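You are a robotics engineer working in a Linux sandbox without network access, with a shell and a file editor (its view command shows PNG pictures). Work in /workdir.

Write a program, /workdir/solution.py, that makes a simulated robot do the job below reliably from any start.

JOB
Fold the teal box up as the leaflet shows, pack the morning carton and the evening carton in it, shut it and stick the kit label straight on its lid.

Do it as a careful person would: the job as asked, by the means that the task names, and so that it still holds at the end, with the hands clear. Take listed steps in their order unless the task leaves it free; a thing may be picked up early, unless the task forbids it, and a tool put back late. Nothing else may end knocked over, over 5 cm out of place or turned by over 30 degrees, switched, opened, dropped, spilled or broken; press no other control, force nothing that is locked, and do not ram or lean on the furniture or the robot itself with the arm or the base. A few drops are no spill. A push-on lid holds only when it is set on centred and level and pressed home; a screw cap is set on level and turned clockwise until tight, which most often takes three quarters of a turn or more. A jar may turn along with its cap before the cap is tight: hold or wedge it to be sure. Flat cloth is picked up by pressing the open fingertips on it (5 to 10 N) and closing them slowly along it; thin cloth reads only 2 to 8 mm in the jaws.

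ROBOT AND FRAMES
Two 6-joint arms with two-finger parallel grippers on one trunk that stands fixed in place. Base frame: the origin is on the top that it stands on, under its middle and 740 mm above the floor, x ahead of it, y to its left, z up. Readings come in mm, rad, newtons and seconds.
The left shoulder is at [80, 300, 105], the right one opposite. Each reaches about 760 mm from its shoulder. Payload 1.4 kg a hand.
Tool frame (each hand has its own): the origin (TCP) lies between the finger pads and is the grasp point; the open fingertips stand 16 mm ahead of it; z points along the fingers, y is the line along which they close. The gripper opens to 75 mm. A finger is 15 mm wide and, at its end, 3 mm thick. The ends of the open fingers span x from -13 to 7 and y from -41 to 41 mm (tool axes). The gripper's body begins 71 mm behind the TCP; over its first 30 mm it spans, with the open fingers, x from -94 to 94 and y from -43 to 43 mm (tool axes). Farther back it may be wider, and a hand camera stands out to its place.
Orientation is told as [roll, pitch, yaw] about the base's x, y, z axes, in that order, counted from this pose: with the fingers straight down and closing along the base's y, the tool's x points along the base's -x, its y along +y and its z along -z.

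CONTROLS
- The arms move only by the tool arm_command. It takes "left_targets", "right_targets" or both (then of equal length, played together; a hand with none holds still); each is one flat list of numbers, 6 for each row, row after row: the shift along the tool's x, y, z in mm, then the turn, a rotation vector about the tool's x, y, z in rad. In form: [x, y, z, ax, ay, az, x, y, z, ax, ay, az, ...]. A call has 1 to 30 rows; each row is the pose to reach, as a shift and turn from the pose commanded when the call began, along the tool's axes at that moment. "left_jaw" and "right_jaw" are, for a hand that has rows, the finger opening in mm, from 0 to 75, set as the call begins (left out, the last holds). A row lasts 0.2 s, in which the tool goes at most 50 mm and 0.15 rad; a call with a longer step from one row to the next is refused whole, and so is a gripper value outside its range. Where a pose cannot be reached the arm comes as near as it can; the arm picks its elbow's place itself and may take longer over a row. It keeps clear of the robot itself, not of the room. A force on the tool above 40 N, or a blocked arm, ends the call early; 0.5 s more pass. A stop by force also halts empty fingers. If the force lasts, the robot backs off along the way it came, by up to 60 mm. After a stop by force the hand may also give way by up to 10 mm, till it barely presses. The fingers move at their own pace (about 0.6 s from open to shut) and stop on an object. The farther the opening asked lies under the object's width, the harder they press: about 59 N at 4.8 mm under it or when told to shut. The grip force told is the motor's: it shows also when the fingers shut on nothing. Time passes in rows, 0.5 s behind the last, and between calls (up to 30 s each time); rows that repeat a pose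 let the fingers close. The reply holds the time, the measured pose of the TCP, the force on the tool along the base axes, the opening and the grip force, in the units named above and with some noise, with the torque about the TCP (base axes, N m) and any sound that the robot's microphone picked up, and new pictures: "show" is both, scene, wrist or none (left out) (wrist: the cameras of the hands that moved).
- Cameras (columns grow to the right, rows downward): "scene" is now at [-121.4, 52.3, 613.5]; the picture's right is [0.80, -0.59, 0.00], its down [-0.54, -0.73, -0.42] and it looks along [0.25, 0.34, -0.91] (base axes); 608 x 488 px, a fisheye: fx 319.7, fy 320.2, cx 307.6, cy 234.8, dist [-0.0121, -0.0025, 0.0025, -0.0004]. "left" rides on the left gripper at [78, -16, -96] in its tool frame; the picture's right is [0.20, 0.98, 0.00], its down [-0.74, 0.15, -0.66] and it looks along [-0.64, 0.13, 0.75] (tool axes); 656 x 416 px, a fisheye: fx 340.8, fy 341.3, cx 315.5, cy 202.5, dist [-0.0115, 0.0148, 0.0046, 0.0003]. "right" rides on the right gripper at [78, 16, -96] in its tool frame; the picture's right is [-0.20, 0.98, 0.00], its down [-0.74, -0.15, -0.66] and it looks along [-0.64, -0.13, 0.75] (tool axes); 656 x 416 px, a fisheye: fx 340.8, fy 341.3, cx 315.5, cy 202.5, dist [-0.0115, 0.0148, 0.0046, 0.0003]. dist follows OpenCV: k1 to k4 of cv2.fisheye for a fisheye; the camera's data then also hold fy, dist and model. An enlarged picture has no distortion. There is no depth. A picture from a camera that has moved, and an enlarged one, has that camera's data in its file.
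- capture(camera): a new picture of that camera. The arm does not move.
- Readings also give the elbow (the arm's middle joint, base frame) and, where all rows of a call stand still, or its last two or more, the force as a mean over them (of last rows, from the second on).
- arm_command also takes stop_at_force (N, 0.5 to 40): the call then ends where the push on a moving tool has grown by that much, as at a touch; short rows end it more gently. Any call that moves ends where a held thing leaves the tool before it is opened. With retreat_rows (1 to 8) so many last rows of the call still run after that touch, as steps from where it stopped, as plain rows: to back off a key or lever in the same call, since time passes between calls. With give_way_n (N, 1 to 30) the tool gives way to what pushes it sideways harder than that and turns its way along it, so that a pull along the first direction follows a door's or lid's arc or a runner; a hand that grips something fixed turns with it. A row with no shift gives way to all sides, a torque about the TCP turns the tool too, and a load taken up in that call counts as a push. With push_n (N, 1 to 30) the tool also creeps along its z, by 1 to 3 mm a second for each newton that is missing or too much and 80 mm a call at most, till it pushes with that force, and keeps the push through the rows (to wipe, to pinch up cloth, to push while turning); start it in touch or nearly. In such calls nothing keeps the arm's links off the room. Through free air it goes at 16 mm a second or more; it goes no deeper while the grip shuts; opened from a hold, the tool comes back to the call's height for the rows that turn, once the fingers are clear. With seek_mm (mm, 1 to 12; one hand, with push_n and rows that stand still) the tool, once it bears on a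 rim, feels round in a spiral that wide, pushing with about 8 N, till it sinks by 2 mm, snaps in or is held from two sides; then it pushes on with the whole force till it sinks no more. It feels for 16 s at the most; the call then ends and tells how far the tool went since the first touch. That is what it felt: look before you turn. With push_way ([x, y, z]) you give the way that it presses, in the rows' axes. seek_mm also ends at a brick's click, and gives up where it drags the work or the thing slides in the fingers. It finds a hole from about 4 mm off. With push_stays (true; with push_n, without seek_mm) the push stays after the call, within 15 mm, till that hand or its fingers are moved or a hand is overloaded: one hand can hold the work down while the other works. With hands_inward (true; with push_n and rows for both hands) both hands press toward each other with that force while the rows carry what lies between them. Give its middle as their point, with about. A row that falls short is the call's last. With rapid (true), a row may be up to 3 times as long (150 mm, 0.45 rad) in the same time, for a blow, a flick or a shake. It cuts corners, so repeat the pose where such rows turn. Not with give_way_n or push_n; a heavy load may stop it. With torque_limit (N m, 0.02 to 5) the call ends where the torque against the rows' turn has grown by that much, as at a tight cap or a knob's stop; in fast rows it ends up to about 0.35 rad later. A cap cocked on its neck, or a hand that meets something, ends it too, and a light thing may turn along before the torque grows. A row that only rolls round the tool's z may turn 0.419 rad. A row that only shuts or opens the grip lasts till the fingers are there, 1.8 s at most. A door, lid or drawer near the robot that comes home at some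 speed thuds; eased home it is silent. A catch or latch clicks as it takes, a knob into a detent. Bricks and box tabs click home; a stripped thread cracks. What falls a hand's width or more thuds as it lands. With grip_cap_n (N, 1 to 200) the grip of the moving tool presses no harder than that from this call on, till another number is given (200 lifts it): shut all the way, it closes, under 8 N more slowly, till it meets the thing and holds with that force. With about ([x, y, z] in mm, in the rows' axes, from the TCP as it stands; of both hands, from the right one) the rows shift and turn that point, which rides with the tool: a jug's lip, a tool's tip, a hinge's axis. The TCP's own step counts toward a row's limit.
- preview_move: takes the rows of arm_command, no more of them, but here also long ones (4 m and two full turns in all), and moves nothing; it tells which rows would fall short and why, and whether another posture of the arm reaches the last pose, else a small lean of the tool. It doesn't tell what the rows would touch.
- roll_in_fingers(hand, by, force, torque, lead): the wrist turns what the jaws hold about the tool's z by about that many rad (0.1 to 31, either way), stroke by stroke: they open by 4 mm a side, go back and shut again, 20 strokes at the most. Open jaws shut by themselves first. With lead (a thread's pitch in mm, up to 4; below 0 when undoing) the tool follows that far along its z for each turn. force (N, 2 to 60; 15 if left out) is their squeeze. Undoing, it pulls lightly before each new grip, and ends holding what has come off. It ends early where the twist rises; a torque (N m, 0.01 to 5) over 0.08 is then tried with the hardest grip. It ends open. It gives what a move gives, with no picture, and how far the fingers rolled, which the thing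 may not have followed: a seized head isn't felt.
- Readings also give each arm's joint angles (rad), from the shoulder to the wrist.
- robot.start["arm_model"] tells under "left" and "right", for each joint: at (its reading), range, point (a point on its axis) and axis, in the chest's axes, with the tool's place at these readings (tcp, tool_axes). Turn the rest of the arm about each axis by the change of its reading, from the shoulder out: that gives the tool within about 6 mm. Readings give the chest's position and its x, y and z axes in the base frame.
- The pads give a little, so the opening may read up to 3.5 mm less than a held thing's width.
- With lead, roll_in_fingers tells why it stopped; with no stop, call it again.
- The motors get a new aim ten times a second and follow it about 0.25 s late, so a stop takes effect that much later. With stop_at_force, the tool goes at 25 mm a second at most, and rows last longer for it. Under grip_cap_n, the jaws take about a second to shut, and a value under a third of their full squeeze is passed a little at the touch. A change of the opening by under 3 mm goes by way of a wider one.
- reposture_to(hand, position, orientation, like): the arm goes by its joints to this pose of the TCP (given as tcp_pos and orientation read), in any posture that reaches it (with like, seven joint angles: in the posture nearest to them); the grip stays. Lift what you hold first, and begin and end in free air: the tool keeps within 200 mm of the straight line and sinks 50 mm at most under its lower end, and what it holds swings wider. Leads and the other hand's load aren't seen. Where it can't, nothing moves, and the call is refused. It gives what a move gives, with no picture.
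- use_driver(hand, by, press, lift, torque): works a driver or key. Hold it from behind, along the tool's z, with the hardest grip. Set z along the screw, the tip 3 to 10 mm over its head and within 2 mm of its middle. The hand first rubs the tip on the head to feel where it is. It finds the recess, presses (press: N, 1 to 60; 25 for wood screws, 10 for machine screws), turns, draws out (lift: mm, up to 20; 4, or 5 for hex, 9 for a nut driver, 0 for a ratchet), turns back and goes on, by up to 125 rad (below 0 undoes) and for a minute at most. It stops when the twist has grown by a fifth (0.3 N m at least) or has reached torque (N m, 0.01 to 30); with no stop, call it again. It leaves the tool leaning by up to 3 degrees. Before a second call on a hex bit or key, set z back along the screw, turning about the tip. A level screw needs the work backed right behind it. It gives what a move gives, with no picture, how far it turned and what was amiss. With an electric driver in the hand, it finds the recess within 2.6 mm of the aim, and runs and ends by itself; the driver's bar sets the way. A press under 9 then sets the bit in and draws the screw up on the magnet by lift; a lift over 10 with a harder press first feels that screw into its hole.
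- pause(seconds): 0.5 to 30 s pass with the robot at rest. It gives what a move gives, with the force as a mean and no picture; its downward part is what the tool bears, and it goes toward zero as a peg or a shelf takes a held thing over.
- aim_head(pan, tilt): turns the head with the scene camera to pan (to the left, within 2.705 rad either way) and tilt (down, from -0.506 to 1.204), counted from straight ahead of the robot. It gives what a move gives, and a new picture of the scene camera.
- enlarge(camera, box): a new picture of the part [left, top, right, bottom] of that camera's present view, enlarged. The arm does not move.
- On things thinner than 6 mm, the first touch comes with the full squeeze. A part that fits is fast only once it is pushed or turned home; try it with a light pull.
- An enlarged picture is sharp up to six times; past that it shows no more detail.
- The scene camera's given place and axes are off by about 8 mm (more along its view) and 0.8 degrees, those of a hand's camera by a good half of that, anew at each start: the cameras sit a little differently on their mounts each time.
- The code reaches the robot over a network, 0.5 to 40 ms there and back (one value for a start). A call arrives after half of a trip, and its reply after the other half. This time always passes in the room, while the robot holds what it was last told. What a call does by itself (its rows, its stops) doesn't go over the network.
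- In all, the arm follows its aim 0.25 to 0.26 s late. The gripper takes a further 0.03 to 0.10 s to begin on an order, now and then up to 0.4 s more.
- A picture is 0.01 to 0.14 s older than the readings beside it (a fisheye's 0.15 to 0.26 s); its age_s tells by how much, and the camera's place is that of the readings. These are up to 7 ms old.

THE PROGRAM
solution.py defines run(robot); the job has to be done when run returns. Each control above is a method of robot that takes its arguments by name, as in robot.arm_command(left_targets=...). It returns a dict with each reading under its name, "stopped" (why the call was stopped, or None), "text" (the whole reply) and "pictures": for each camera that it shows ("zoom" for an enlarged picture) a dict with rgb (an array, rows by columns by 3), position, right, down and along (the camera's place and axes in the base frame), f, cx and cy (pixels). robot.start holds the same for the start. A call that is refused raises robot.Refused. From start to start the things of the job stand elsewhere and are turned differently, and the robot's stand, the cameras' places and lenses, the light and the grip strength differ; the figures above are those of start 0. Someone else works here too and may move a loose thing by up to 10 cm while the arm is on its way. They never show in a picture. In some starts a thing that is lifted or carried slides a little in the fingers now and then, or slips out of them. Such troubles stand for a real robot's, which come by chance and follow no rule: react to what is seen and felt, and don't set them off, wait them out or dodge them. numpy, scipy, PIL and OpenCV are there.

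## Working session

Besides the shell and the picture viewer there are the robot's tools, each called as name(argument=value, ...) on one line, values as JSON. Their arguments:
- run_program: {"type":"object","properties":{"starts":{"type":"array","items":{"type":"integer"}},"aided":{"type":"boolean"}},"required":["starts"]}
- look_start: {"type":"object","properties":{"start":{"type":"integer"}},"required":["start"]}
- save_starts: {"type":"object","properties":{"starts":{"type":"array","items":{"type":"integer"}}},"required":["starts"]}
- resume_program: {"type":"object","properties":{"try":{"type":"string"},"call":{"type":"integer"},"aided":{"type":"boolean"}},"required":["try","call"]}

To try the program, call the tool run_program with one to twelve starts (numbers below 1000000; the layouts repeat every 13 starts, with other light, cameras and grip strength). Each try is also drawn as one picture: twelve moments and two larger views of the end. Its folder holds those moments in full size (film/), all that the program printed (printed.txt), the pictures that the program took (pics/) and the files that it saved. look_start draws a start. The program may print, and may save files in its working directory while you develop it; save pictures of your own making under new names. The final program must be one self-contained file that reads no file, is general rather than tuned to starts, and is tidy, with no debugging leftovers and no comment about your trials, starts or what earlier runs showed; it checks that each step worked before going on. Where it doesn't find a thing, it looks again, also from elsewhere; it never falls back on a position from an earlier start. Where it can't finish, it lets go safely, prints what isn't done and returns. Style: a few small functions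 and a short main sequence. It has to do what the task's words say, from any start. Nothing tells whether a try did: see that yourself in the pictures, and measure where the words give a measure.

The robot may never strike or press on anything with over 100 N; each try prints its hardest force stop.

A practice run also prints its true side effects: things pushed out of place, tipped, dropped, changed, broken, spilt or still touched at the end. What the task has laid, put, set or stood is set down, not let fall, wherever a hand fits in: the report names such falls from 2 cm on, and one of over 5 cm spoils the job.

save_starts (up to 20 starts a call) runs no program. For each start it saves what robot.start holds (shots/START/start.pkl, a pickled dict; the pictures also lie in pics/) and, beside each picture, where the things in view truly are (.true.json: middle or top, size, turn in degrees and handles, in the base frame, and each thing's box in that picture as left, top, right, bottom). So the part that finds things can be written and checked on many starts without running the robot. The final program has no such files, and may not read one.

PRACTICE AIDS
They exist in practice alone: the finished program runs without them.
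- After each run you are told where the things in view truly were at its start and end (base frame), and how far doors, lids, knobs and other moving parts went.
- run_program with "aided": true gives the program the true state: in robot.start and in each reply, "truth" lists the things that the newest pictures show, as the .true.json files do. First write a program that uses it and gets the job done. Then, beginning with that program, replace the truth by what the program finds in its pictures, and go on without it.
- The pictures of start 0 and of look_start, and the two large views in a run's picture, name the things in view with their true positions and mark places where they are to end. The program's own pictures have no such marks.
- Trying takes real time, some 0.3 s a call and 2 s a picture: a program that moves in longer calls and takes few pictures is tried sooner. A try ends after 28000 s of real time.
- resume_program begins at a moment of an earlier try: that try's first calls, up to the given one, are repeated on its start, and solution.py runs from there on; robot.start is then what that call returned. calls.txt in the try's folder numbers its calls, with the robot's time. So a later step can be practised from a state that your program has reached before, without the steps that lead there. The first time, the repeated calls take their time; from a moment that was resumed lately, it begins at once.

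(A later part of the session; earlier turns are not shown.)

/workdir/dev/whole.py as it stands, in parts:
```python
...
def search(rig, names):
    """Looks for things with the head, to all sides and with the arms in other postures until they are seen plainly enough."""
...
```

```bash
cd /workdir/runs; for s in 65 66 67 68 69 70 71 73 74 75; do echo "-- $s"; awk '/place_label/{p=1} p' 084_start$s/out.txt | grep -E 'grasp|taken|label [0-9]|held|pinned|TROUBLE|search label|===' | sed -E 's/box\[.*//; s/ [lr]:\(.*//; s/\.0\b//g; s/ +/ /g' | cut -c1-100 | tr '\n' '|' ; echo; done
```

```text
-- 65
=== call 531 t=1267 real=2534 place_label|[531] grasp 58 12 left [-14. -31.2 -40. ] 55 |[534] hand sees label 90.79 [-5. -3. -0.] |[542] taken [([52, 531, 75], 52, 0)]|[546] label 0.00 None |TROUBLE the label is lost ['lay_label', 'find_label']|[548] grasp 58 12 left [-14. -31.2 -40. ] 55 |[551] hand sees label 90.80 [-0. 1. -0.] |[559] taken [([52, 531, 75], 52, 0)]|[563] label 0.01 None |TROUBLE the label is lost ['lay_label', 'find_label']|[565] grasp 58 12 left [-14. -31.2 -40. ] 55 |[568] hand sees label 90.82 [ 1. 0. -0.] |[576] taken [([45, 540, 145], 42, 39)]|[580] label 80.66 [ 1.7 1.2 -6. ] |[580] held [ 1.5 6.2 -4.7] tilt 60 |[584] pinned [([276, 64, 69], -125, 13)]|=== call 587 t=1378 real=2713 stick_label|[600] label 90.90 [ 2. 4. -2.] |
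-- 66
=== call 595 t=1440 real=2873 place_label|[595] grasp 67 14 right [-15. -33. -90.] 75 |[598] hand sees label 90.72 [-1. -0. 1.] |[606] taken [([217, 171, 127], 89, 22)]|[610] label 80.61 [ 4. 8. -1.] |[610] held [ 7.6 4. -4.4] tilt 60 |[614] pinned [([250, -151, 65], 80, 3)]|=== call 617 t=1480 real=2945 stick_label|[630] label 90.87 [ 1.9 -5.1 -180. ] |
-- 67
=== call 598 t=1454 real=2773 place_label|[598] grasp 67 14 right [-15. -33. -90.] 75 |[601] hand sees label 90.76 [-3. 2. -2.] |[609] taken [([175, 138, 128], 117, 22)]|[613] label 80.70 [5. 9. 4.] |[613] held [6.3 6.2 2.2] tilt 60 |[617] pinned [([255, -98, 66], 91, 1)]|=== call 620 t=1495 real=2857 stick_label|[633] label 90.87 [ -0.1 5. 179. ] |
-- 68
=== call 540 t=1307 real=2574 place_label|[540] grasp 61 15 left [-15. -32.3 -60. ] 49 |[543] hand sees label 30.57 [-3. -1. -0.] |[551] taken [([130, 474, 75], 77, 0)]|[555] label 0.16 None |TROUBLE the label is lost ['lay_label', 'find_label']|[557] grasp 59 15 left [-15. -32.3 -60. ] 45 |[560] hand sees label 30.52 [ -3.2 17. -11. ] |[560] grasp -11 18 left [-14. -31.2 -40. ] 40 |[563] hand sees label 70.75 [ 1. -0. 0.] |[571] taken [([125, 488, 149], 56, 54)]|[575] label 70.54 [ 4. -3.1 -10. ] |[575] held [ 5.8 5.8 -10.9] tilt 60 |[579] pinned [([255, 121, 68], -80, 9)]|TROUBLE a pose was out of reach ['lay_label', 'leave', 'move']|[589] grasp -10 18 left [-14. -31.2 -40. ] 40 |[592] hand sees label 0.19 None |[595] search label 0.82 [245.4 117.9 -80. ] |[595] grasp 71 18 right [ 10.5 -30.5 30. ] 75 |[598] hand sees label 70.54 [ -3. -19. -0.] |[598] grasp 71 18 right [ 10.5 -30.5 30. ] 75 |[601] hand sees label 70.56 [-0. 0. -0.] |[609] taken [([253, 122, 60], -81, 3)]|[613] label 0.14 None |TROUBLE the label is lost ['lay_label', 'find_label']|[615] grasp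 71 18 right [ 10.5 -30.5 30. ] 75 |[618] hand sees label 80.59 [ 8. 3. -0.] |[626] taken [([253, 122, 60], -81, 3)]|[630] label 0.14 None |TROUBLE the label is lost ['lay_label', 'find_label']|
-- 69
=== call 545 t=1282 real=2481 place_label|[545] grasp 64 18 right [ 10.5 -30.5 30. ] 51 |[548] hand sees label 100.86 [-2. -1. 1.] |[556] taken [([243, -424, 75], -94, 0)]|[560] label 0.08 None |TROUBLE the label is lost ['lay_label', 'find_label']|[562] grasp 64 18 right [ 10.5 -30.5 30. ] 51 |[565] hand sees label 100.85 [1. 0. 0.] |[573] taken [([243, -424, 75], -94, 0)]|[577] label 0.08 None |TROUBLE the label is lost ['lay_label', 'find_label']|[579] grasp 63 18 right [ 10.5 -30.5 30. ] 51 |[582] hand sees label 100.85 [-1. 0. -1.] |[590] taken [([243, -424, 75], -94, 0)]|[594] label 0.08 None |TROUBLE the label is lost ['lay_label', 'find_label']|[596] grasp 64 18 right [ 10.5 -30.5 30. ] 51 |[599] hand sees label 100.85 [ 0. -0. 1.] |[607] taken [([263, -422, 145], -92, 37)]|[611] label 70.58 [-3. 3. 10.] |[611] held [-2.6 11.9 6.4] tilt 60 |[615] pinned [([309, -82, 66], -65, 3)]|=== call 618 t=1405 real=2694 stick_label|[631] label 90.87 [ 0. 3. -1.] |
-- 70
=== call 560 t=1322 real=2644 place_label|[560] grasp 66 18 left [-15. -32.7 -70. ] 55 |[563] hand sees label 50.68 [ 1. -3. 0.] |[571] taken [([151, 496, 118], 116, 84)]|TROUBLE the box does not stay in its place ['lay_label', 'bring_to_box']|[589] grasp 66 18 left [-15. -32.7 -70. ] 56 |[592] hand sees label 0.16 None |[595] search label 0.00 None |[599] search label 0.00 None |[603] search label 0.00 None |[607] search label 0.00 None |[611] search label 0.00 None |[615] search label 0.00 None |[619] search label 0.00 None |[623] search label 0.00 None |[627] search label 0.00 None |TROUBLE not to be seen: label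 ['take_label', 'approach', 'search']|[633] search label 0.00 None |[637] search label 0.00 None |[641] search label 0.00 None |[645] search label 0.00 None |[649] search label 0.00 None |[653] search label 0.00 None |[657] search label 0.00 None |[661] search label 0.00 None |[665] search label 0.00 None |TROUBLE not to be seen: label ['take_label', 'approach', 'search']|[671] search label 0.00 None |[675] search label 0.00 None |[679] search label 0.00 None |[683] search label 0.00 None |[687] search label 0.00 None |[691] search label 0.00 None |[695] search label 0.00 None |[699] search label 0.00 None |[703] search label 0.00 None |TROUBLE not to be seen: label ['take_label', 'approach', 'search']|
-- 71
=== call 635 t=1491 real=2983 place_label|[635] grasp 64 18 right [ 14. -31.2 40. ] 52 |[638] hand sees label 90.84 [1. 5. 1.] |[646] taken [([219, -455, 76], -125, 1)]|[650] label 0.18 None |TROUBLE the label is lost ['lay_label', 'find_label']|[652] grasp 64 18 right [ 14. -31.2 40. ] 52 |[655] hand sees label 90.77 [-22. 17. -4.] |[655] grasp 17 18 right [ 14. -31.2 40. ] 60 |[658] hand sees label 90.85 [ 0. -1. 1.] |[666] taken [([233, -457, 139], -104, 36)]|[670] label 80.68 [-5.4 -4.9 18. ] |[670] held [-5.3 0.2 16.1] tilt 60 |[674] pinned [([292, -126, 69], -58, 10)]|=== call 677 t=1564 real=3108 stick_label|[690] label 90.89 [-1. 2. 4.] |
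-- 73
=== call 725 t=1776 real=3296 place_label|[725] grasp 67 14 left [ 15. -33. 90.] 75 |[728] hand sees label 90.68 [-9. 5. -0.] |[736] taken [([235, 79, 128], 72, 22)]|[740] label 80.50 [ 7.3 -0.3 -16. ] |[740] held [-1.1 -6.6 -7.2] tilt 60 |[744] pinned [([260, -129, 65], 94, 6)]|=== call 747 t=1817 real=3366 stick_label|[760] label 90.88 [ 2. 3.1 178. ] |
-- 74
=== call 553 t=1342 real=2716 place_label|[553] grasp 67 14 right [-15. -33. -90.] 75 |[556] hand sees label 90.70 [-4. 0. 0.] |[564] taken [([233, 159, 128], 44, 21)]|[568] label 80.58 [ 1.9 8.1 -3. ] |[568] held [ 5.8 4.3 -5.6] tilt 60 |[572] pinned [([249, -142, 65], 78, 3)]|=== call 575 t=1384 real=2799 stick_label|[588] label 90.87 [ 0.9 -1.1 179. ] |
-- 75
=== call 485 t=1148 real=2315 place_label|[485] grasp 57 14 left [ 15. -33. 90.] 42 |[488] hand sees label 30.54 [-2. 1. 0.] |[496] taken [([273, 360, 75], 115, 0)]|[500] label 0.05 None |TROUBLE the label is lost ['lay_label', 'find_label']|[502] grasp 57 14 left [ 15. -33. 90.] 42 |[505] hand sees label 30.45 [-15. 3. -11.] |[505] grasp 58 14 left [ 15. -32.9 100. ] 46 |[508] hand sees label 50.53 [-2. -0. -1.] |[516] taken [([271, 347, 138], 143, 42)]|[520] label 80.56 [-6.9 -0.4 21. ] |[520] held [-10.8 -2. 24.2] tilt 60 |[524] pinned [([289, -119, 69], 126, 21)]|=== call 527 t=1222 real=2440 stick_label|[540] label 90.89 [ -3.9 -3.9 179. ] |
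```

```bash
cd /workdir/runs; for s in 65 69 70; do echo "-- $s"; awk '/place_label/{p=1} p' 084_start$s/out.txt | grep -E 'grasp|scooped|closing|taken' | sed -E 's/box\[.*//; s/ [lr]:\([^)]*\)//; s/\.0\b//g; s/ +/ /g; s/ B[0-9]+.*//' | cut -c1-120 | head -36; done; cat /workdir/dev/show.py
```

```text
-- 65
[531] grasp 58 12 left [-14. -31.2 -40. ] 55 
[535] scooped e(1.5 1.6 1.5) F(3.8 -6.4 -4.3) w49.9 
[536] closing [([51, 534, 87], 52, 0)] e(0.4 -0.4 0.7) F(-2.4 3.1 1.8) w39.9 
[537] closing [([49, 537, 90], 52, 0)] e(-0.8 -0.1 0.7) F(0.8 -0.9 -0.5) w30 
[538] closing [([52, 531, 75], 52, 0)] e(-0.4 -0.7 1.2) F(-0.8 1.1 0.4) w20.8 
[539] closing [([52, 531, 75], 52, 0)] e(0.1 0 -0.9) F(-0.4 0.2 0) w13.3 
[540] closing [([52, 531, 75], 52, 0)] e(1 -0.1 1.3) F(-1.8 2.6 1.7) w5.9 
[541] closing [([52, 531, 75], 52, 0)] e(0.8 0 0.2) F(-3.3 4.7 3.2) w0 
[542] taken [([52, 531, 75], 52, 0)] e(0.9 0.3 -1.9) F(-0.1 -0.3 -0.3) w0 
[548] grasp 58 12 left [-14. -31.2 -40. ] 55 
[552] scooped e(0.8 0 1.1) F(0.6 -1.5 -1.3) w49.5 
[553] closing [([51, 534, 87], 52, 0)] e(0.1 0.1 -0.8) F(-1.4 1.6 1.1) w39.7 
[554] closing [([48, 538, 90], 52, 0)] e(-0.6 0.3 -0.2) F(0 0 0.2) w29.7 
[555] closing [([52, 531, 75], 52, 0)] e(0.2 0.2 -0.2) F(-1 1 0.7) w20.5 
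[556] closing [([52, 531, 75], 52, 0)] e(0.4 0.7 -1.3) F(2.3 -3.9 -2.7) w12.6 
[557] closing [([52, 531, 75], 52, 0)] e(0.5 -0.3 -1.4) F(-3.5 5.2 3.5) w5.2 
[558] closing [([52, 531, 75], 52, 0)] e(0.7 0.2 -1.6) F(-1.9 2.6 1.9) w0 
[559] taken [([52, 531, 75], 52, 0)] e(1.6 0.6 -0.7) F(-1.3 1.4 0.9) w0 
[565] grasp 58 12 left [-14. -31.2 -40. ] 55 
[569] scooped e(1 0.6 2.1) F(2.3 -3.9 -2.8) w49.9 
[570] closing [([50, 535, 88], 52, 0)] e(0.7 -0.3 0.8) F(-2.1 2.6 1.4) w40 
[571] closing [([50, 534, 92], 52, 27)] e(0.3 0.3 0.4) F(-0.6 0.6 0.5) w29.7 
[572] closing [([50, 536, 97], 46, 25)] e(-0.4 0 0.6) F(0 0.2 0.3) w20.8 
[573] closing [([50, 539, 102], 45, 31)] e(0.6 -0.1 -0.5) F(-2.1 3.2 2.2) w12.8 
[574] closing [([49, 540, 102], 44, 32)] e(1 -0.1 0.9) F(-2.8 4.1 2.7) w5.6 
[575] closing [([49, 539, 102], 43, 32)] e(0.2 0.3 0.1) F(0.5 -0.7 -0.3) w0.2 
[576] taken [([45, 540, 145], 42, 39)] e(0.8 0.3 -1.2) F(-1 1.3 0.9) w0.2 
-- 69
[545] grasp 64 18 right [ 10.5 -30.5 30. ] 51 
[549] scooped e(0.6 -0.7 -0.9) F(-0.2 0.5 -0.2) w50.4 
[550] closing [([247, -424, 87], -94, 0)] e(1 -0 -0.7) F(-0.4 -0.2 0.3) w40.4 
[551] closing [([250, -424, 90], -94, 0)] e(0.2 -0.2 -0.8) F(-0.4 0.6 -0.5) w30.4 
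[552] closing [([243, -424, 75], -94, 0)] e(0.2 -0.2 0.4) F(-0.3 0.2 -0.1) w21.5 
[553] closing [([243, -424, 75], -94, 0)] e(0.9 -0.7 -0.1) F(-0.3 1 -0.7) w13.4 
[554] closing [([243, -424, 75], -94, 0)] e(1.3 -0.5 0.6) F(-0.2 0.4 -0.3) w6.7 
[555] closing [([243, -424, 75], -94, 0)] e(-0.6 0.8 -0.2) F(0 -0.7 0.4) w0 
[556] taken [([243, -424, 75], -94, 0)] e(-0.3 -0 0.1) F(-0.1 0.3 -0.3) w0 
[562] grasp 64 18 right [ 10.5 -30.5 30. ] 51 
[566] scooped e(0.7 -0.9 -1.5) F(-0.3 0.3 0.1) w49.9 
[567] closing [([246, -424, 87], -94, 0)] e(0.9 -0.4 -0.3) F(-0.1 -0.2 0.4) w39.9 
[568] closing [([250, -424, 90], -94, 0)] e(0.1 -0.5 -1.1) F(-0.2 0.6 -0.3) w29.6 
[569] closing [([243, -424, 75], -94, 0)] e(1 -0.2 0.4) F(-0 -0.3 0.3) w21.2 
[570] closing [([243, -424, 75], -94, 0)] e(0.5 -0.3 0.3) F(-0 0.1 -0.1) w12.8 
[571] closing [([243, -424, 75], -94, 0)] e(0.4 -0 0.8) F(0 -0 -0) w5.6 
[572] closing [([243, -424, 75], -94, 0)] e(-0.5 0.9 -0.6) F(-0 -1.1 0.8) w0.2 
[573] taken [([243, -424, 75], -94, 0)] e(-0.9 0.1 0.2) F(0.1 -0.5 0.5) w0.2 
[579] grasp 63 18 right [ 10.5 -30.5 30. ] 51 
[583] scooped e(0.4 0.3 -0.7) F(-0.1 -0.5 0.4) w50.4 
[584] closing [([247, -424, 88], -94, 0)] e(0.6 0.3 0.5) F(-0.2 -0.6 0.5) w40.3 
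[585] closing [([250, -424, 90], -94, 0)] e(0.7 0.4 -0.7) F(-0.3 -0.5 0.4) w30.1 
[586] closing [([243, -424, 75], -94, 0)] e(0.1 0.7 -0.5) F(0.2 -1.9 1.7) w21.4 
[587] closing [([243, -424, 75], -94, 0)] e(0.6 -0.2 -0.2) F(-0.2 -0.2 0.3) w13 
[588] closing [([243, -424, 75], -94, 0)] e(1.1 0 0.2) F(0.1 -0.9 0.8) w6.2 
[589] closing [([243, -424, 75], -94, 0)] e(0.1 0.6 -0.7) F(0.4 -1.5 1.2) w0.2 
[590] taken [([243, -424, 75], -94, 0)] e(-0.8 -0.5 -0.9) F(0 0.2 0) w0.2 
[596] grasp 64 18 right [ 10.5 -30.5 30. ] 51 
[600] scooped e(0.5 -0.3 -0.3) F(-0.2 0.1 0) w50.3 
[601] closing [([247, -424, 88], -94, 0)] e(1.1 -0.1 0.4) F(-0.2 -0.5 0.5) w39.9 
[602] closing [([250, -424, 90], -94, 0)] e(1 -0.1 -0.4) F(-0.2 -0.2 0.2) w30.1 
[603] closing [([255, -422, 93], -89, 21)] e(0.7 -0.5 -1.3) F(0 -1.1 1.4) w21 
[604] closing [([257, -420, 98], -91, 30)] e(0.2 -0.8 -0.5) F(-0.2 0.5 -0.2) w13.2 
[605] closing [([258, -419, 98], -90, 31)] e(0.6 -0.1 0.2) F(0 -0.5 0.5) w6.2 
[606] closing [([258, -418, 98], -92, 30)] e(-1 0.3 -0.9) F(-0 -0.3 0.3) w0 
[607] taken [([263, -422, 145], -92, 37)] e(0 0.1 0.3) F(-0.1 0 -0) w0 
-- 70
[560] grasp 66 18 left [-15. -32.7 -70. ] 55 
[564] scooped e(-0 1.1 -0.3) F(0.2 0.1 0.1) w50.1 
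[565] closing [([135, 496, 86], 99, 0)] e(-0 0.6 0.7) F(0.2 0.2 -0) w40 
[566] closing [([135, 496, 89], 99, 19)] e(-0.8 0.7 0.9) F(1.3 -0.5 -0.7) w29.9 
[567] closing [([133, 496, 92], 99, 25)] e(-0.7 0 0.3) F(0.7 -0.3 -0.3) w21.1 
[568] closing [([131, 496, 94], 99, 30)] e(-0.4 0.1 1.2) F(0.6 -0.2 -0.4) w13.2 
[569] closing [([131, 496, 94], 99, 30)] e(0.2 0.7 0.8) F(0.3 0.1 -0.2) w5.8 
[570] closing [([128, 497, 96], 89, 23)] e(-0.7 0.8 -3.4) F(-0.6 0.4 1.1) w0.3 
[571] taken [([151, 496, 118], 116, 84)] e(-1.3 0.6 -0.8) F(0.6 0 0.1) w0.3 
[589] grasp 66 18 left [-15. -32.7 -70. ] 56 
"""show.py RUN COLS WIDTH calls... : pictures of these calls from the run's log -> pics/m.png"""
from ana import *
L=load(sys.argv[1]);ims=[]
for a in sys.argv[4:] or [n for n in L if L[n]['name'] in ('enlarge','capture')]:
    n=int(a);im=lp(L[n])['rgb'].copy();w=int(sys.argv[3]);im=cv2.resize(im,(w,im.shape[0]*w//im.shape[1]),interpolation=cv2.INTER_AREA);cv2.putText(im,str(n),(3,14),0,.5,(255,255,0));ims.append(im)
mont(ims,int(sys.argv[2]),int(sys.argv[3]))
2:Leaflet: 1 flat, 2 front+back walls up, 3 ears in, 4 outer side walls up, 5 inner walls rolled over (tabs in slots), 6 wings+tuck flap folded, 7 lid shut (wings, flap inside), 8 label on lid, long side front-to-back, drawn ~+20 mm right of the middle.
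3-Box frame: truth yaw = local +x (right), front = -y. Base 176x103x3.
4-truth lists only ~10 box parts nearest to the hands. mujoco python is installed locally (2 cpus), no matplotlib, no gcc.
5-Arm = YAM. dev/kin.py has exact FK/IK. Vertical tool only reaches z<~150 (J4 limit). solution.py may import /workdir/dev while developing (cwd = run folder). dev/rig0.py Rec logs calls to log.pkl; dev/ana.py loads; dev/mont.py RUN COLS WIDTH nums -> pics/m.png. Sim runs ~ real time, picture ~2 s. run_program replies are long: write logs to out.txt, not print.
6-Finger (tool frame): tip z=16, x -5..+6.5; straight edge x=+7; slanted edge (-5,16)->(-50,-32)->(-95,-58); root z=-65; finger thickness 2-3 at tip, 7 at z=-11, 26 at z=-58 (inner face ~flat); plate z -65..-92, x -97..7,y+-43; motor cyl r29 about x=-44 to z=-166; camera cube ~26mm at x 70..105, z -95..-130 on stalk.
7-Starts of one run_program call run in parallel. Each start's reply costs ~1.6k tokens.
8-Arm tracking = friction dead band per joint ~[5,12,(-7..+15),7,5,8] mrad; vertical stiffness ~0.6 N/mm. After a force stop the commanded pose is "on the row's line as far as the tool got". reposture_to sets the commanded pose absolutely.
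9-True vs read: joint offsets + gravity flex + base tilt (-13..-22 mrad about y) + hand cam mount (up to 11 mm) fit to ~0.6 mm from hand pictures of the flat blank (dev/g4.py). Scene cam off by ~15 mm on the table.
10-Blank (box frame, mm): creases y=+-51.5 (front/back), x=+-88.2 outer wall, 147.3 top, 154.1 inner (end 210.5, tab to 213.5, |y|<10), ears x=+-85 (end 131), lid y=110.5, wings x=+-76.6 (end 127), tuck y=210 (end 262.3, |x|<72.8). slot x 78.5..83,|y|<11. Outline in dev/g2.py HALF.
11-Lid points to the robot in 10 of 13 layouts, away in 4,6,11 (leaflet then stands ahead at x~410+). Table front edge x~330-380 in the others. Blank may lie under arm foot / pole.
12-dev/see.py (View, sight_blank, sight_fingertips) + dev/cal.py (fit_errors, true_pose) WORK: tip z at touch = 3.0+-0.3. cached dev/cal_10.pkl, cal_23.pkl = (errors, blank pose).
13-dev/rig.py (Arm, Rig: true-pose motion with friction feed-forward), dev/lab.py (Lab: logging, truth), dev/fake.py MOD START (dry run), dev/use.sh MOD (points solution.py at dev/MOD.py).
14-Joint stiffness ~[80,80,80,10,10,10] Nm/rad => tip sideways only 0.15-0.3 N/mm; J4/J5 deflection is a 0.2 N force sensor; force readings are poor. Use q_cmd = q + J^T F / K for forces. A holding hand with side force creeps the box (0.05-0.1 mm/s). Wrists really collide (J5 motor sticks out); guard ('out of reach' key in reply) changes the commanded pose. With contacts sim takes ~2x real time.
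--
23:Order: back wall (poke wing's rear edge; holder on base, then on near chain), front wall, far-side ears + chain (far arm works, near holds), far arm grips finished wall and moves/turns box, near side ears + chain, cartons, wings/tuck, lid, label. Do NOT pre-fold wings before the side walls.
24-16:10 Finger-card friction = card-table friction (~0.6): dragging by pressing is hopeless -> push on edges (trailing lean, table mu~1 jams a leading finger) or pinch a wall. 40 N stops come with impacts (finger dropping 3 mm under load). Calibrate at the START (blank flat on table); runs 015_start{0,4,8,10} have cal saves.
25-16:25 Edge pushing (lay.py) works. Laid-out saves: 017_start10 call 111, 017_start0 call 118, 017_start4 call 80 (stage "back"); 017_start8 call 73 (stage "lay").
26-16:50 Front wall has a THUMB NOTCH r~12 at x=0. dev/show.py RUN COLS WIDTH calls -> pics/m.png (from log; pics/ numbering is offset in resumed runs). Guard 'would meet the other arm' is ~10 mm fatter than geo model.
27-17:20 FRONT POKE IS MARGINAL (2 of 6; 20 N holder gave a 40 N stop) -> dropped. Poke only with face lean 3.5, low demand. Guard compares COMMANDED poses of both arms (about true contact).
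28-New plan: back to 85 (rest 45) -> press lid down so box lies on its back -> pinch front wall in the air, lower it (folds against table, one hand, also carries box) -> overfold back, front -> ears -> pinch front wall and rock box to pre-bend chains (ears block chains until folded in) -> sweep chains.
29-17:40 tip+pinch front WORKS. Front crease is blocked at 110 (rest 61), back at ~135-140 (rest 73; pushing on bends the lid). => holder pinches the front wall upright while the other hand does ears + chain. 023_start10 call 161 = stage "ears".
30-17:45 Run 024: finger WAS under the chain; outer stopped at 9deg = ear (rest 72) lower edge blocks it when its wall is upright. Keep front wall leaning until outer >60.
31-17:55 Run 025: lift box/get under chain/raise/roll WORKS. No click: back wall at 62 -> its ear is 1 mm too high, top stops at 57. Both walls must be >=83 when rolling. 025_start10 call 200 = pinched state.
32-18:00 DWELL MATTERS: rest -> 0.6*held angle with tau~3-4 s (run 026). Ear limit 172. So hold 8 s: ears 150->90, back 138->83.
33-Creased joints are soft (~0.002 Nm/deg for 170 mm) with a friction band of +-5 deg (rest from above 0.6*held; from below ~10 less). Plan: stack the cartons, long side along x.
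34-18:20 Joint limits by design: front 110, back 130, outer 140, ears 170, backwards -60. Back rest 79 after dwell, creeps to 75. Back ear with spin 90 from the start jams on the ear's end (run 027): start with spin 0. 027_start10 call 148 = stage "ears" with B78.
35-Fallback idea for holding both walls: holder on back wall, worker spin 135 with outer finger across the front corner.
--
```

```bash
cd /workdir/runs; for s in 084_start68 084_start71 084_start75 084_start66 079_start62 080_start62 081_start62; do echo "-- $s"; awk '/place_label|stick_label/{p=1} p' $s/out.txt | grep -E 'grasp|closing|taken' | sed -E 's/ [lr]:\(.*\) w/ w/; s/box\[.*//; s/\.0\b//g; s/ +/ /g; s/ B[0-9]+.*//; s/^\[[0-9]+\] (closing )?//; s/[][(),]//g' | cut -c1-80 | head -8 | tr '\n' '|'; echo; done; grep -n -A14 'def take_label' ../dev_v2/label.py; grep -n 'SIZES =\|TOPS =' -A1 ../dev/*.py | grep -v 'final\|whole' | head; ls 084_start69/film | head -20
```

```text
-- 084_start68
grasp 61 15 left -15. -32.3 -60.  49 |145 477 86 88 0 w40 |143 477 90 88 20 w30.2 |140 477 94 88 30 w21.3 |138 477 96 88 35 w13.1 |138 477 96 88 35 w6.3 |130 474 75 77 0 w0.1 |taken 130 474 75 77 0 w0.1 |
-- 084_start71
grasp 64 18 right  14. -31.2 40.  52 |200 -467 88 -121 0 w39.8 |203 -468 93 -121 14 w29.9 |203 -470 96 -121 37 w20.7 |206 -472 99 -121 45 w12.9 |207 -472 99 -121 41 w5.4 |223 -459 96 -112 37 w0 |taken 219 -455 76 -125 1 w0 |
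-- 084_start75
grasp 57 14 left  15. -33. 90. 42 |265 370 88 127 0 w40 |264 369 91 126 10 w30 |273 360 75 115 0 w20.7 |273 360 75 115 0 w13.1 |273 360 75 115 0 w5.7 |273 360 75 115 0 w0 |taken 273 360 75 115 0 w0 |
-- 084_start66
grasp 67 14 right -15. -33. -90. 75 |227 170 82 94 0 w39.9 |226 170 85 94 0 w29.8 |225 169 88 94 0 w20.6 |225 169 90 94 0 w13.1 |225 172 85 90 11 w5.6 |225 172 85 89 15 w0.2 |taken 217 171 127 89 22 w0.2 |
-- 079_start62
grasp 25 16 left  15. -33. 90. 30 |264 367 90 127 0 w40 |265 367 95 127 24 w30.2 |272 365 98 143 35 w21.1 |276 362 102 146 51 w13 |276 361 103 146 53 w6 |273 361 102 144 53 w0.2 |taken 266 361 147 141 48 w0.2 |
-- 080_start62
grasp 23 14 left  15. -33. 90. 30 |265 368 90 127 0 w40 |265 366 94 127 23 w30.1 |264 365 95 126 29 w21.1 |266 368 97 132 53 w13 |266 368 101 128 64 w6 |266 368 101 126 65 w0.1 |taken 259 390 75 116 0 w0.1 |
-- 081_start62
grasp 44 14 left  15. -32.9 100.  30 |265 369 91 127 13 w40.2 |278 356 75 109 0 w30.3 |278 356 75 109 0 w21.1 |278 356 75 109 0 w13.1 |278 356 75 109 0 w6 |278 356 75 109 0 w0 |taken 278 356 75 109 0 w0 |
96:def take_label(rig):
97-    arm, poses, spot, camera = approach(rig, "label", lambda label: label_grasp(rig, label))
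98-    label = rig.things["label"]
99-    arm.move(*label @ poses[:4], step=6)
100-    rig.note("scooped", arm)  # dev
101-    for pose, (_, jaw) in zip(label @ poses[4:], CLOSING):
102-        arm.move(pose, jaw=jaw, step=4, rest=1)
103-        rig.note(f"closing {fmt_label(rig, label)}", arm)  # dev
104-    arm.leave(arm.goal, label @ shift(0, 8, 50) @ poses[-1], step=4)
105-    rig.note(f"taken {fmt_label(rig, label)}", arm)  # dev
106-    arm.load = [(4, x, 0, 50, 35) for x in (-20, 20)]
107-    return arm, spot, camera
108-
109-
110-def find_label(rig, guess):
--
../dev/find.py:6:TOPS = {"blank": CARD, "label": 75, "morning": 17, "evening": 17}
../dev/find.py-7-
--
00_0s.png
01_42s.png
02_81s.png
03_145s.png
04_212s.png
05_338s.png
06_470s.png
07_704s.png
08_829s.png
09_1026s.png
10_1216s.png
11_1434s.png
```

```bash
cd /workdir/dev; python3 show.py 84_69 2 500 548 611; cat pack.py | sed -n 1,75p
```

```text
from side import *

# ---- The cartons ----


def approach(rig, name, plan):
    """Brings a hand before a thing as planned, and follows the thing until the hand's camera finds it where it should be."""
    for _ in range(5):
        thing = rig.things.pop(name) if name in rig.things else search(rig, [name])[name]
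        arm, jaw, before, *details = plan(thing)
        rig.things[name] = thing
        arm.other.park()
        arm.travel(thing @ before, jaw=jaw)
        seen = recognise(view := arm.look(), name, rig.things.pop(name), 130)
        rig.note(f"hand sees {name} {view.score:.2f} {None if seen is None else place_of(inverse(thing) @ seen) * [1, 1, 57.3]}")  # dev
        if seen is not None:
            rig.things[name] = seen
            if length(place_of(inverse(thing) @ seen) * [1, 1, 60]) < 14:
                return arm, *details
    raise Trouble(f"the hand's camera does not find the {name}")


def carton_room(arm, poses, places, jaw=54):
    """The room of an open hand at poses and on its way down to them, with the open box at the places."""
    rooms = []
    for T in (poses, shift(z=90 - poses[..., 2, 3]) @ poses):
        own = seen_from(places, balls(arm.hand, joints(arm.hand, T))[..., [1, 2, 3, 4, 10, 11, 12], :])
        lid = seen_from(panel_frames(arm.rig.folds)["lid"], own)
        gaps = block_gap(own, (0, 0, 30), (88, 53, 30)), block_gap(lid, (0, 158, 0), (128, 52, 3)), block_gap(lid, (0, 236, 0), (74, 27, 3))
        rooms.append(np.minimum(arm.room(T, jaw), np.min(gaps, 0) + 14))
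    return np.min(rooms, 0).clip(max=25)


def list_grasps(arm, carton, height):
    """An arm's ways to take a carton: merit, drawback, opening, the pose in the carton's frame and two in the box's to put it in."""
    flip, skew, tilt, aside = grid((0, np.pi), (-0.25, 0, 0.25), (-1, 0, 1), (-1, 0, 1))
    across = max(-SIDE[arm.hand] * carton[1, 3], 0) * max(130 - carton[0, 3], 0) / 400

    def options(grasp, along):
        """The closing fingers set a carton straight that they meet a little askew."""
        for jaw, tilted, shifted, depth in ((OPEN, 0.12 * tilt, 8 * aside, 12), (58, 0.24 * tilt, aside, 9.5)):
            takes = turn("z", flip) @ shift(along, shifted, -depth) @ turn("z", skew) @ turn("x", tilted) @ grasp
            room = carton_room(arm, carton @ takes, arm.rig.box, jaw)
            merits = room + np.minimum(room - 3, 0) - 25 * (abs(skew) + abs(tilted)) - 0.4 * abs(shifted) - (OPEN - jaw) / 5
            yield merits.max(), jaw, takes[merits.argmax()]

    for lean, along in itertools.product(np.arange(-0.3, 0.65, 0.15), (-28, -14, 0, 14, 28)):
        grasp = turn("y", lean) @ aim([0, 0, 16], -Z, X)
        merit, jaw, take = best(options(grasp, along))
        puts = shift(0, 5, height + 5) @ turn("z", np.array([0, np.pi])) @ shift(along / 2) @ grasp
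        yield merit - across, 5 * abs(lean - 0.2) + 20 * max(-lean, 0) + 0.2 * abs(along), jaw, take, puts


def suits_carton(arm, carton, height):
    """A function that tells how good places of the box are for packing a carton."""
    grasps = sorted(list_grasps(arm, carton, height), key=lambda grasp: grasp[1] - grasp[0])[:7]
    return lambda places: np.max([np.minimum(carton_room(arm, carton @ take, places), carton_room(arm, places @ put, places)).clip(max=merit) - drawback
                                  for merit, drawback, _, take, puts in grasps for put in puts], 0)


def best_grasp(rig, carton, height):
    return best((min(merit, carton_room(arm, rig.box @ put, rig.box)) - drawback, arm, jaw, take, put) for arm in rig.arms.values()
                for merit, drawback, jaw, take, puts in list_grasps(arm, carton, height) for put in puts)


def list_drags(rig, carton, height):
    """The ways to draw a carton aside with the shut fingertips on its top: merit, arm, opening, first pose and last."""
    lean, azimuth, spin = grid((0, 0.3, 0.6), *[np.radians(np.arange(0, 360, 45))] * 2)
    firsts = turn("z", azimuth) @ turn("y", lean) @ turn("z", spin) @ aim([0, 0, 16], -Z, X)
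    for way in [shift(*45 * ray(X, Y, angle)) for angle in range(0, 360, 45)]:
        rim = as_balls(carry(carton @ way, np.transpose(grid((-46, -23, 0, 23, 46), (-23, 0, 23), [0]))))
        free = min(plate_gap(rim), gap(rim, np.vstack([BODY, as_balls(rig.card())])), post_gap(rim - (0, 0, 17, 0), rig.obstacles()))
        if free > 5 > overhang(rig, carton @ way, outline("morning")):
            gain = best_grasp(rig, carton @ way, height)[0]
            for arm in rig.arms.values():
```

View /workdir/pics/m.png

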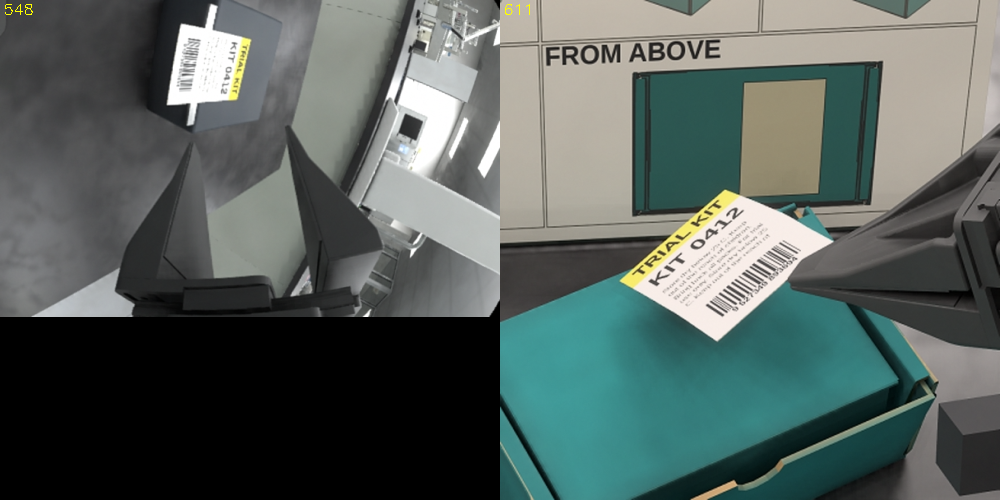

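```bash
cd /workdir/dev; grep -n 'def lift_lid' -B32 -A32 fold.py | cut -d- -f2- | cut -c1-170; for s in 084_start69 084_start71 077_start50 076_start37; do echo "-- $s"; grep -E 'bite|lifted|>> lift_lid|gauge' ../runs/$s/out.txt | cut -c1-120 | head -7; done
```

```text
    lag = np.zeros(3)
    for part in np.array_split(angles, parts):
        arm.move(*[at(angle, lag) for angle in part], step=14)
        behind = arm.lag(at(part[-1], 0))
        arm.rig.note(f"follow {np.round(part[-1])} {behind}", arm)  # dev
        arm.rig.check(length(behind) < 2 * most, f"the {arm.hand} hand is stuck")
        lag = np.clip(lag + behind, -most, most)


def take_edge(arm, x):
    """One open finger's corner presses against the wing's cut edge and takes it up by friction; tells whether it held."""
    point, outward, radius = (CORNER[0], -22.5, CORNER[2]), ray(Y, X, 19), 178 - 0.347 * x

    def at(angle, behind=0, force=0, lift=0):
        spot = (x, 51.5, 0) + radius * ray(Y, Z, angle) + behind * outward
        edge = shift(*arm.mirror * spot) @ hinged(0 * Z, "z", -19 * arm.side) @ hinged(0 * Z, "x", 0.5 * angle - 8)
        push = lift * ray(Y, Z, angle + 90) - force * ray(outward, Z, angle)
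        return arm.at(0 * Z, (30, 0, 90), point, box=arm.rig.box @ edge)[0], arm.rig.box[:3, :3] @ (arm.mirror * push)

    arm.travel(at(14, 16), jaw=45)
    arm.move(*[at(angle, 8) for angle in (8, 4, 2, 1)], at(0, 7, 0, -2), at(0, 3, 1.5, -1.5), at(0, 0, 3.5, -1), at(0, 0, 5.5, -1), rest=1)
    arm.will_leave((at(32, 25), 45))
    arm.rig.note("bite", arm, point=point)  # dev
    arm.move(at(0, 0, 5.5, -0.5), *[at(a, 0, min(5.5, 7 - a / 10), min(1.2, a / 8)) for a in np.r_[0:2:0.4, 2:8:1.2, 8:41:2.5]])
    arm.rig.note("lifted", arm, point=point)  # dev
    if held := length(arm.where(point)[1:] - [51.5, 0]) > radius - 7:
        arm.rig.call("pause", seconds=4)
        arm.rig.folds["back"] = 14
        arm.move(*[at(20 + 20 * share, 0, 3 * share, share) for share in (0.8, 0.6, 0.4, 0.2, 0)], at(20, 9))
    return held


51:def lift_lid(arm):
    hold(arm.other, (0, -10), 13, (25, 0, 90))
    arm.rig.check(any(take_edge(arm, x) for x in (95, 103, 88)), "the finger slips off the card's edge")


def sweep_back(arm, stance, force, top):
    """The shut fingers reach behind the wing's edge and lead the lid and the back wall up; the crease needs time to set."""
    start = arm.rig.folds.get("back") or 18

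    def at(angle, shifted=0, force=0, bite=0):
        upright = max(angle, 90)
        where = (97, 51.5, 1.5) + 145 * ray(Y, Z, angle) - min(19, 1.5 * start) * ray(Y, Z, upright) - 4 * ray(Y, Z, upright + 90)
        push = force * ray(Y, Z, angle + 90) - bite * max(0, np.cos(np.radians(angle))) ** 2 * ray(Y, Z, angle)
        return arm.at(where + shifted, stance(angle), CORNER, push)

    behind = (12 + start / 6) * Y
    arm.travel(at(start, behind + 40 * Z), jaw=1)
    arm.move(at(start, behind), at(start), at(start, bite=2.6), step=12)
    arm.rig.will_sweep(back=min(top - 14, 100))
    follow(arm, lambda angle, lag: at(angle, lag, force * min(1, (angle - start) / 20), 2.6), np.linspace(start + 4, top, 16), 4, 15)
    arm.rig.call("pause", seconds=9)
    arm.rig.folds["back"] = 0.54 * top
    arm.move(*[at(top - share * (0.42 * top + 10), 0, (1 - share) * force) for share in np.linspace(0, 1, 9)], step=16)
    arm.rise(35)


def bend_back(arm):
    hold(arm.other, (34, -22), 13, (25, 3, 90))
    sweep_back(arm, lambda angle: (35, min(0.3 * angle - 10, 14), min(70 + angle / 3, 90)), 1.1, 98)


def raise_back(arm):
    hold(arm.other, (120, 0), 13, (40, 0, 0))
-- 084_start69
gauge (2.1 3.5 -1.3)
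[127] >> lift_lid right 13  
[131] bite r:(95.8 196.2 2.1) e(0.8 -0.3 2.1) F(-2.4 -4.5 -3.5) w44.7  box[121,-80,2]-91/0 
[132] lifted r:(96.5 144.2 83.7) e(1.5 -17.6 -10.5) F(0.0 -0.3 0.0) w44.6  box[121,-80,2]-91/0 B3
[135] bite r:(103.6 193.1 2.0) e(0.6 -0.6 2.0) F(-2.0 -4.5 -2.5) w45.1  box[121,-80,2]-91/0 B2
[136] lifted r:(104.0 159.5 91.0) e(1.0 -0.1 -1.4) F(-0.3 -3.0 -0.1) w44.7  box[120,-80,2]-91/0 B33 lid11 rW8
-- 084_start71
gauge (10.0 -1.4 0.7)
[102] >> lift_lid right 15  
[106] bite r:(96.6 195.9 2.1) e(1.6 -0.7 2.1) F(-2.4 -4.7 -2.5) w46.0  box[115,-137,2]-99/0 
[107] lifted r:(96.6 138.8 79.6) e(1.6 -23.0 -14.6) F(0.2 -0.3 1.5) w45.4  box[115,-137,2]-99/0 
[110] bite r:(104.4 193.0 2.2) e(1.4 -0.7 2.2) F(-2.7 -4.8 -3.4) w46.0  box[115,-137,2]-99/0 
[111] lifted r:(104.0 136.8 78.5) e(1.0 -22.9 -13.9) F(0.2 -0.3 0.8) w45.2  box[114,-137,2]-99/0 
[114] bite r:(89.7 197.7 2.1) e(1.7 -1.2 2.1) F(-3.1 -4.8 -4.7) w45.7  box[114,-137,2]-99/0 
-- 077_start50
gauge (-10.7 -0.8 0.7)
[143] >> lift_lid right 2  
[147] bite r:(96.8 195.9 2.2) e(1.8 -0.7 2.2) F(-2.6 -4.4 -3.5) w45.0  box[122,-37,2]-93/0 
[148] lifted r:(94.9 147.3 90.1) e(-0.1 -14.5 -4.0) F(-0.8 0.8 -2.9) w45.1  box[122,-37,2]-93/0 B3
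[151] bite r:(104.5 192.9 2.3) e(1.5 -0.8 2.3) F(-1.9 -4.5 -1.7) w45.0  box[122,-37,2]-93/0 B2
[152] lifted r:(103.6 159.0 92.5) e(0.6 -0.7 0.1) F(-0.6 -2.3 -0.9) w45.2  box[122,-37,2]-93/0 B33 lid11 rW8
-- 076_start37
gauge (-11.1 -1.0 0.9)
[117] >> lift_lid right 4  
[121] bite r:(95.7 194.9 2.3) e(0.7 -1.6 2.3) F(-2.5 -4.4 -3.7) w45.8  box[125,-37,2]-93/0 
[122] lifted r:(94.1 147.1 89.0) e(-0.9 -14.7 -5.2) F(-0.5 0.6 -2.2) w45.3  box[125,-37,2]-93/0 B2
[125] bite r:(104.3 191.6 2.2) e(1.3 -2.2 2.2) F(-2.6 -4.3 -3.3) w45.7  box[125,-37,2]-93/0 B2
[126] lifted r:(104.4 158.7 90.6) e(1.4 -1.0 -1.8) F(-0.4 -3.0 0.1) w45.3  box[125,-37,2]-93/0 B32 lid12 rW9
```

```bash
cd /workdir/runs; python3 - <<'E'
import glob,re
for d in sorted(glob.glob('07[5-8]_*')+glob.glob('084_*'),key=lambda d:(int(d.split('start')[1])%13,d)):
    L=open(d+'/out.txt').read().split('\n');o=[]
    for i,l in enumerate(L):
        if ' bite ' in l and i+1<len(L) and 'lifted' in L[i+1]:
            z=re.search(r'([lr]):\((\S+) (\S+) (\S+)\)',l);m=re.search(r' B(\d+)',L[i+1]);o.append(f"{z[1]}{float(z[4]):.1f}>{m[1] if m else 0}")
    print(int(d.split('start')[1])%13,d[1:3],' '.join(o[:7]),end=' | ')
E
echo; cd ../dev; grep -n 'CORNER =\|^TIP =\|FINGER_EDGE =' *.py | grep -v 'final\|whole'; grep -n 'def at' -A14 rig.py; grep -n 'def move' -A42 rig.py | cut -d- -f2-
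```

```text
0 75 l-3.4>33 | 0 76 l-3.1>32 | 0 77 l-1.8>32 | 0 78 l-3.7>32 | 0 84 l-3.0>32 | 1 75 r-2.8>32 | 1 77 r-0.9>32 | 1 78 r-3.2>32 | 1 84 r-4.1>32 | 2 75 r-2.8>32 | 2 76 r-3.2>32 | 2 77 r-1.5>33 | 2 78 r0.0>0 r-1.7>31 | 2 84 r-1.2>32 | 3 75 l-1.2>32 | 3 76 l-2.9>32 | 3 77 l-2.1>32 | 3 78 l-2.3>32 | 3 84 l-1.6>32 | 4 75 r3.7>0 r3.6>31 | 4 76 r2.4>3 r2.2>33 | 4 77 r2.8>0 r2.6>0 r3.0>33 | 4 78 r2.7>0 r2.1>31 | 4 84 r2.1>3 r2.0>33 | 5 75 l-1.6>33 | 5 76 l-2.5>32 | 5 77 l-2.5>32 | 5 78 l-2.1>32 | 5 84 l-2.7>32 | 6 75 r1.9>0 r2.1>0 r1.9>0 r2.2>32 | 6 76 r1.4>4 r1.7>31 | 6 77 r1.7>0 r1.8>0 r1.6>32 | 6 78 r2.1>2 r2.1>32 | 6 84 r2.1>0 r2.2>0 r2.1>32 | 7 75 l-2.5>32 | 7 76 l-3.8>32 | 7 77 l-1.6>32 | 7 78 l-3.4>32 | 8 76 l-3.0>29 | 8 77  | 8 78 l-5.2>30 | 8 84 l-6.2>28 | 9 75 r-3.0>32 | 9 76 r-2.1>32 | 9 77 r-3.3>33 | 9 78 r-1.8>0 r-3.1>31 | 9 84 r-2.7>32 | 10 75 l-2.5>33 | 10 76 l-3.5>32 | 10 77 l-2.6>32 | 10 78 l-2.0>32 | 10 84 l-2.9>32 | 11 75 r2.4>0 r2.3>0 r2.4>0 r2.3>0 r2.2>2 r2.4>34 r2.2>35 | 11 76 r2.3>2 r2.2>32 | 11 77 r2.2>3 r2.3>33 | 11 84 r2.1>0 r1.9>0 r1.9>0 l4.1>0 l4.0>0 l4.0>0 r2.1>0 | 12 75 l-1.6>33 | 12 76 l-3.2>32 | 12 78 l-3.0>32 | 12 84 l-2.7>33 | 
box.py:57:RIM_CORNER = ~RIM_WAY.any(1)
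kin.py:113:TIP, CORNER = (0.5, 0.0, 16.0), (5.8, 0.0, 16.0)
kin.py:115:FINGER_EDGE = np.array([(6, 2, 16), (-5, 2, 16), (-17, 4, 3), (-30, 7, -11), (-50, 15, -32), (6, 7, -11), (6, 15, -32), (6, 26, -58)])
73:    def at(self, where, stance, point=TIP, push=(0, 0, 0), box=None):
74-        """A station for a point of the hand, in the box's frame, mirrored so that x points to this hand's own side.
75-
76-        The stance gives in degrees the hand's lean outward, its lean to the front and its spin from the front outward.
77-        """
78-        (out, front, spin), box = np.radians(stance), self.rig.box if box is None else box
79-        T = shift(*self.mirror * where) @ turn("y", self.side * out) @ turn("x", front) @ turn("z", self.side * spin)
80-        return box @ T @ UPRIGHT @ shift(*-self.mirror[[1, 0, 2]] * point), box[:3, :3] @ (self.mirror * push)
81-
82-    def where(self, point=TIP, pose=None):
83-        T = inverse(self.rig.box) @ (self.pose if pose is None else pose)
84-        return self.mirror * carry(T, self.mirror[[1, 0, 2]] * point)
85-
86-    def lag(self, station):
87-        """How far the fingers have given way sideways from a station, in the axes that stations are given in."""
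135:    def move(self, *stations, jaw=None, cap=200, step=25.0, rest=0):
        path = self.way(stations, step)
        if self.springs is None:
            self.trail += [(inverse(self.rig.box) @ T, self.jaw) for T, _ in [(self.goal, 0)] + path[1:-1:2]]
        self.rig.play({self: path + path[-1:] * rest}, jaw, cap)
        astray = length(carry(self.pose, TIP) - carry(self.goal, TIP)) > 9
        self.rig.check(length(self.felt) < length(self.push) + (11 if astray else 24), f"the {self.hand} hand is blocked")

    def pinch(self, cap, thinnest, thickest):
        self.move(self.goal, jaw=0, cap=cap, rest=6)
        self.rig.check(thinnest <= self.width <= thickest, f"the {self.hand} hand's grasp missed")

    def land(self, *stations):
        """Comes down on something with a light push, and makes sure that it is there."""
        self.move(*stations, step=5, rest=1)
        self.rig.check(self.pose[2, 3] > self.goal[2, 3] - 7, f"the {self.hand} hand finds nothing to bear on")

    def leave(self, *stations, **options):
        """Moves on to a place in free air, from which there is no need to go back."""
        self.move(*stations, **options)
        self.trail, self.springs = [], None

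    def rise(self, height, **options):
        self.leave(self.goal, shift(z=height) @ self.goal, **options)

    def will_leave(self, *steps, springs=()):
        """Lays down the stations and jaw openings by which the hand is to let go, and how folds will then spring back."""
        self.trail, self.springs = [(inverse(self.rig.box) @ station[0], jaw) for station, jaw in steps[::-1]], springs

    def release(self):
        """Gets clear of the box by the way that was laid down, or else by the way that the hand came."""
        if self.grip and self.push.any():
            self.move(self.goal)
        self.rig.folds.update(self.springs or {})
        self.grip, self.springs = None, None
        for jaw, steps in itertools.groupby(self.trail[::-1], key=lambda step: step[1]):
            poses = [self.rig.box @ T for T, _ in steps]
            self.rig.play({self: self.way([self.goal] * (1 if jaw == self.jaw else 4) + poses, 18)}, None if jaw == self.jaw else jaw)
            del self.trail[-len(poses):]

    def cut_trail(self):
        """Forgets the part of the way back that lies beyond where the hand has stopped."""
        offs = [length(to_row(inverse(self.goal) @ self.rig.box @ T) * np.repeat([1, 60], 3)) for T, _ in self.trail]
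```

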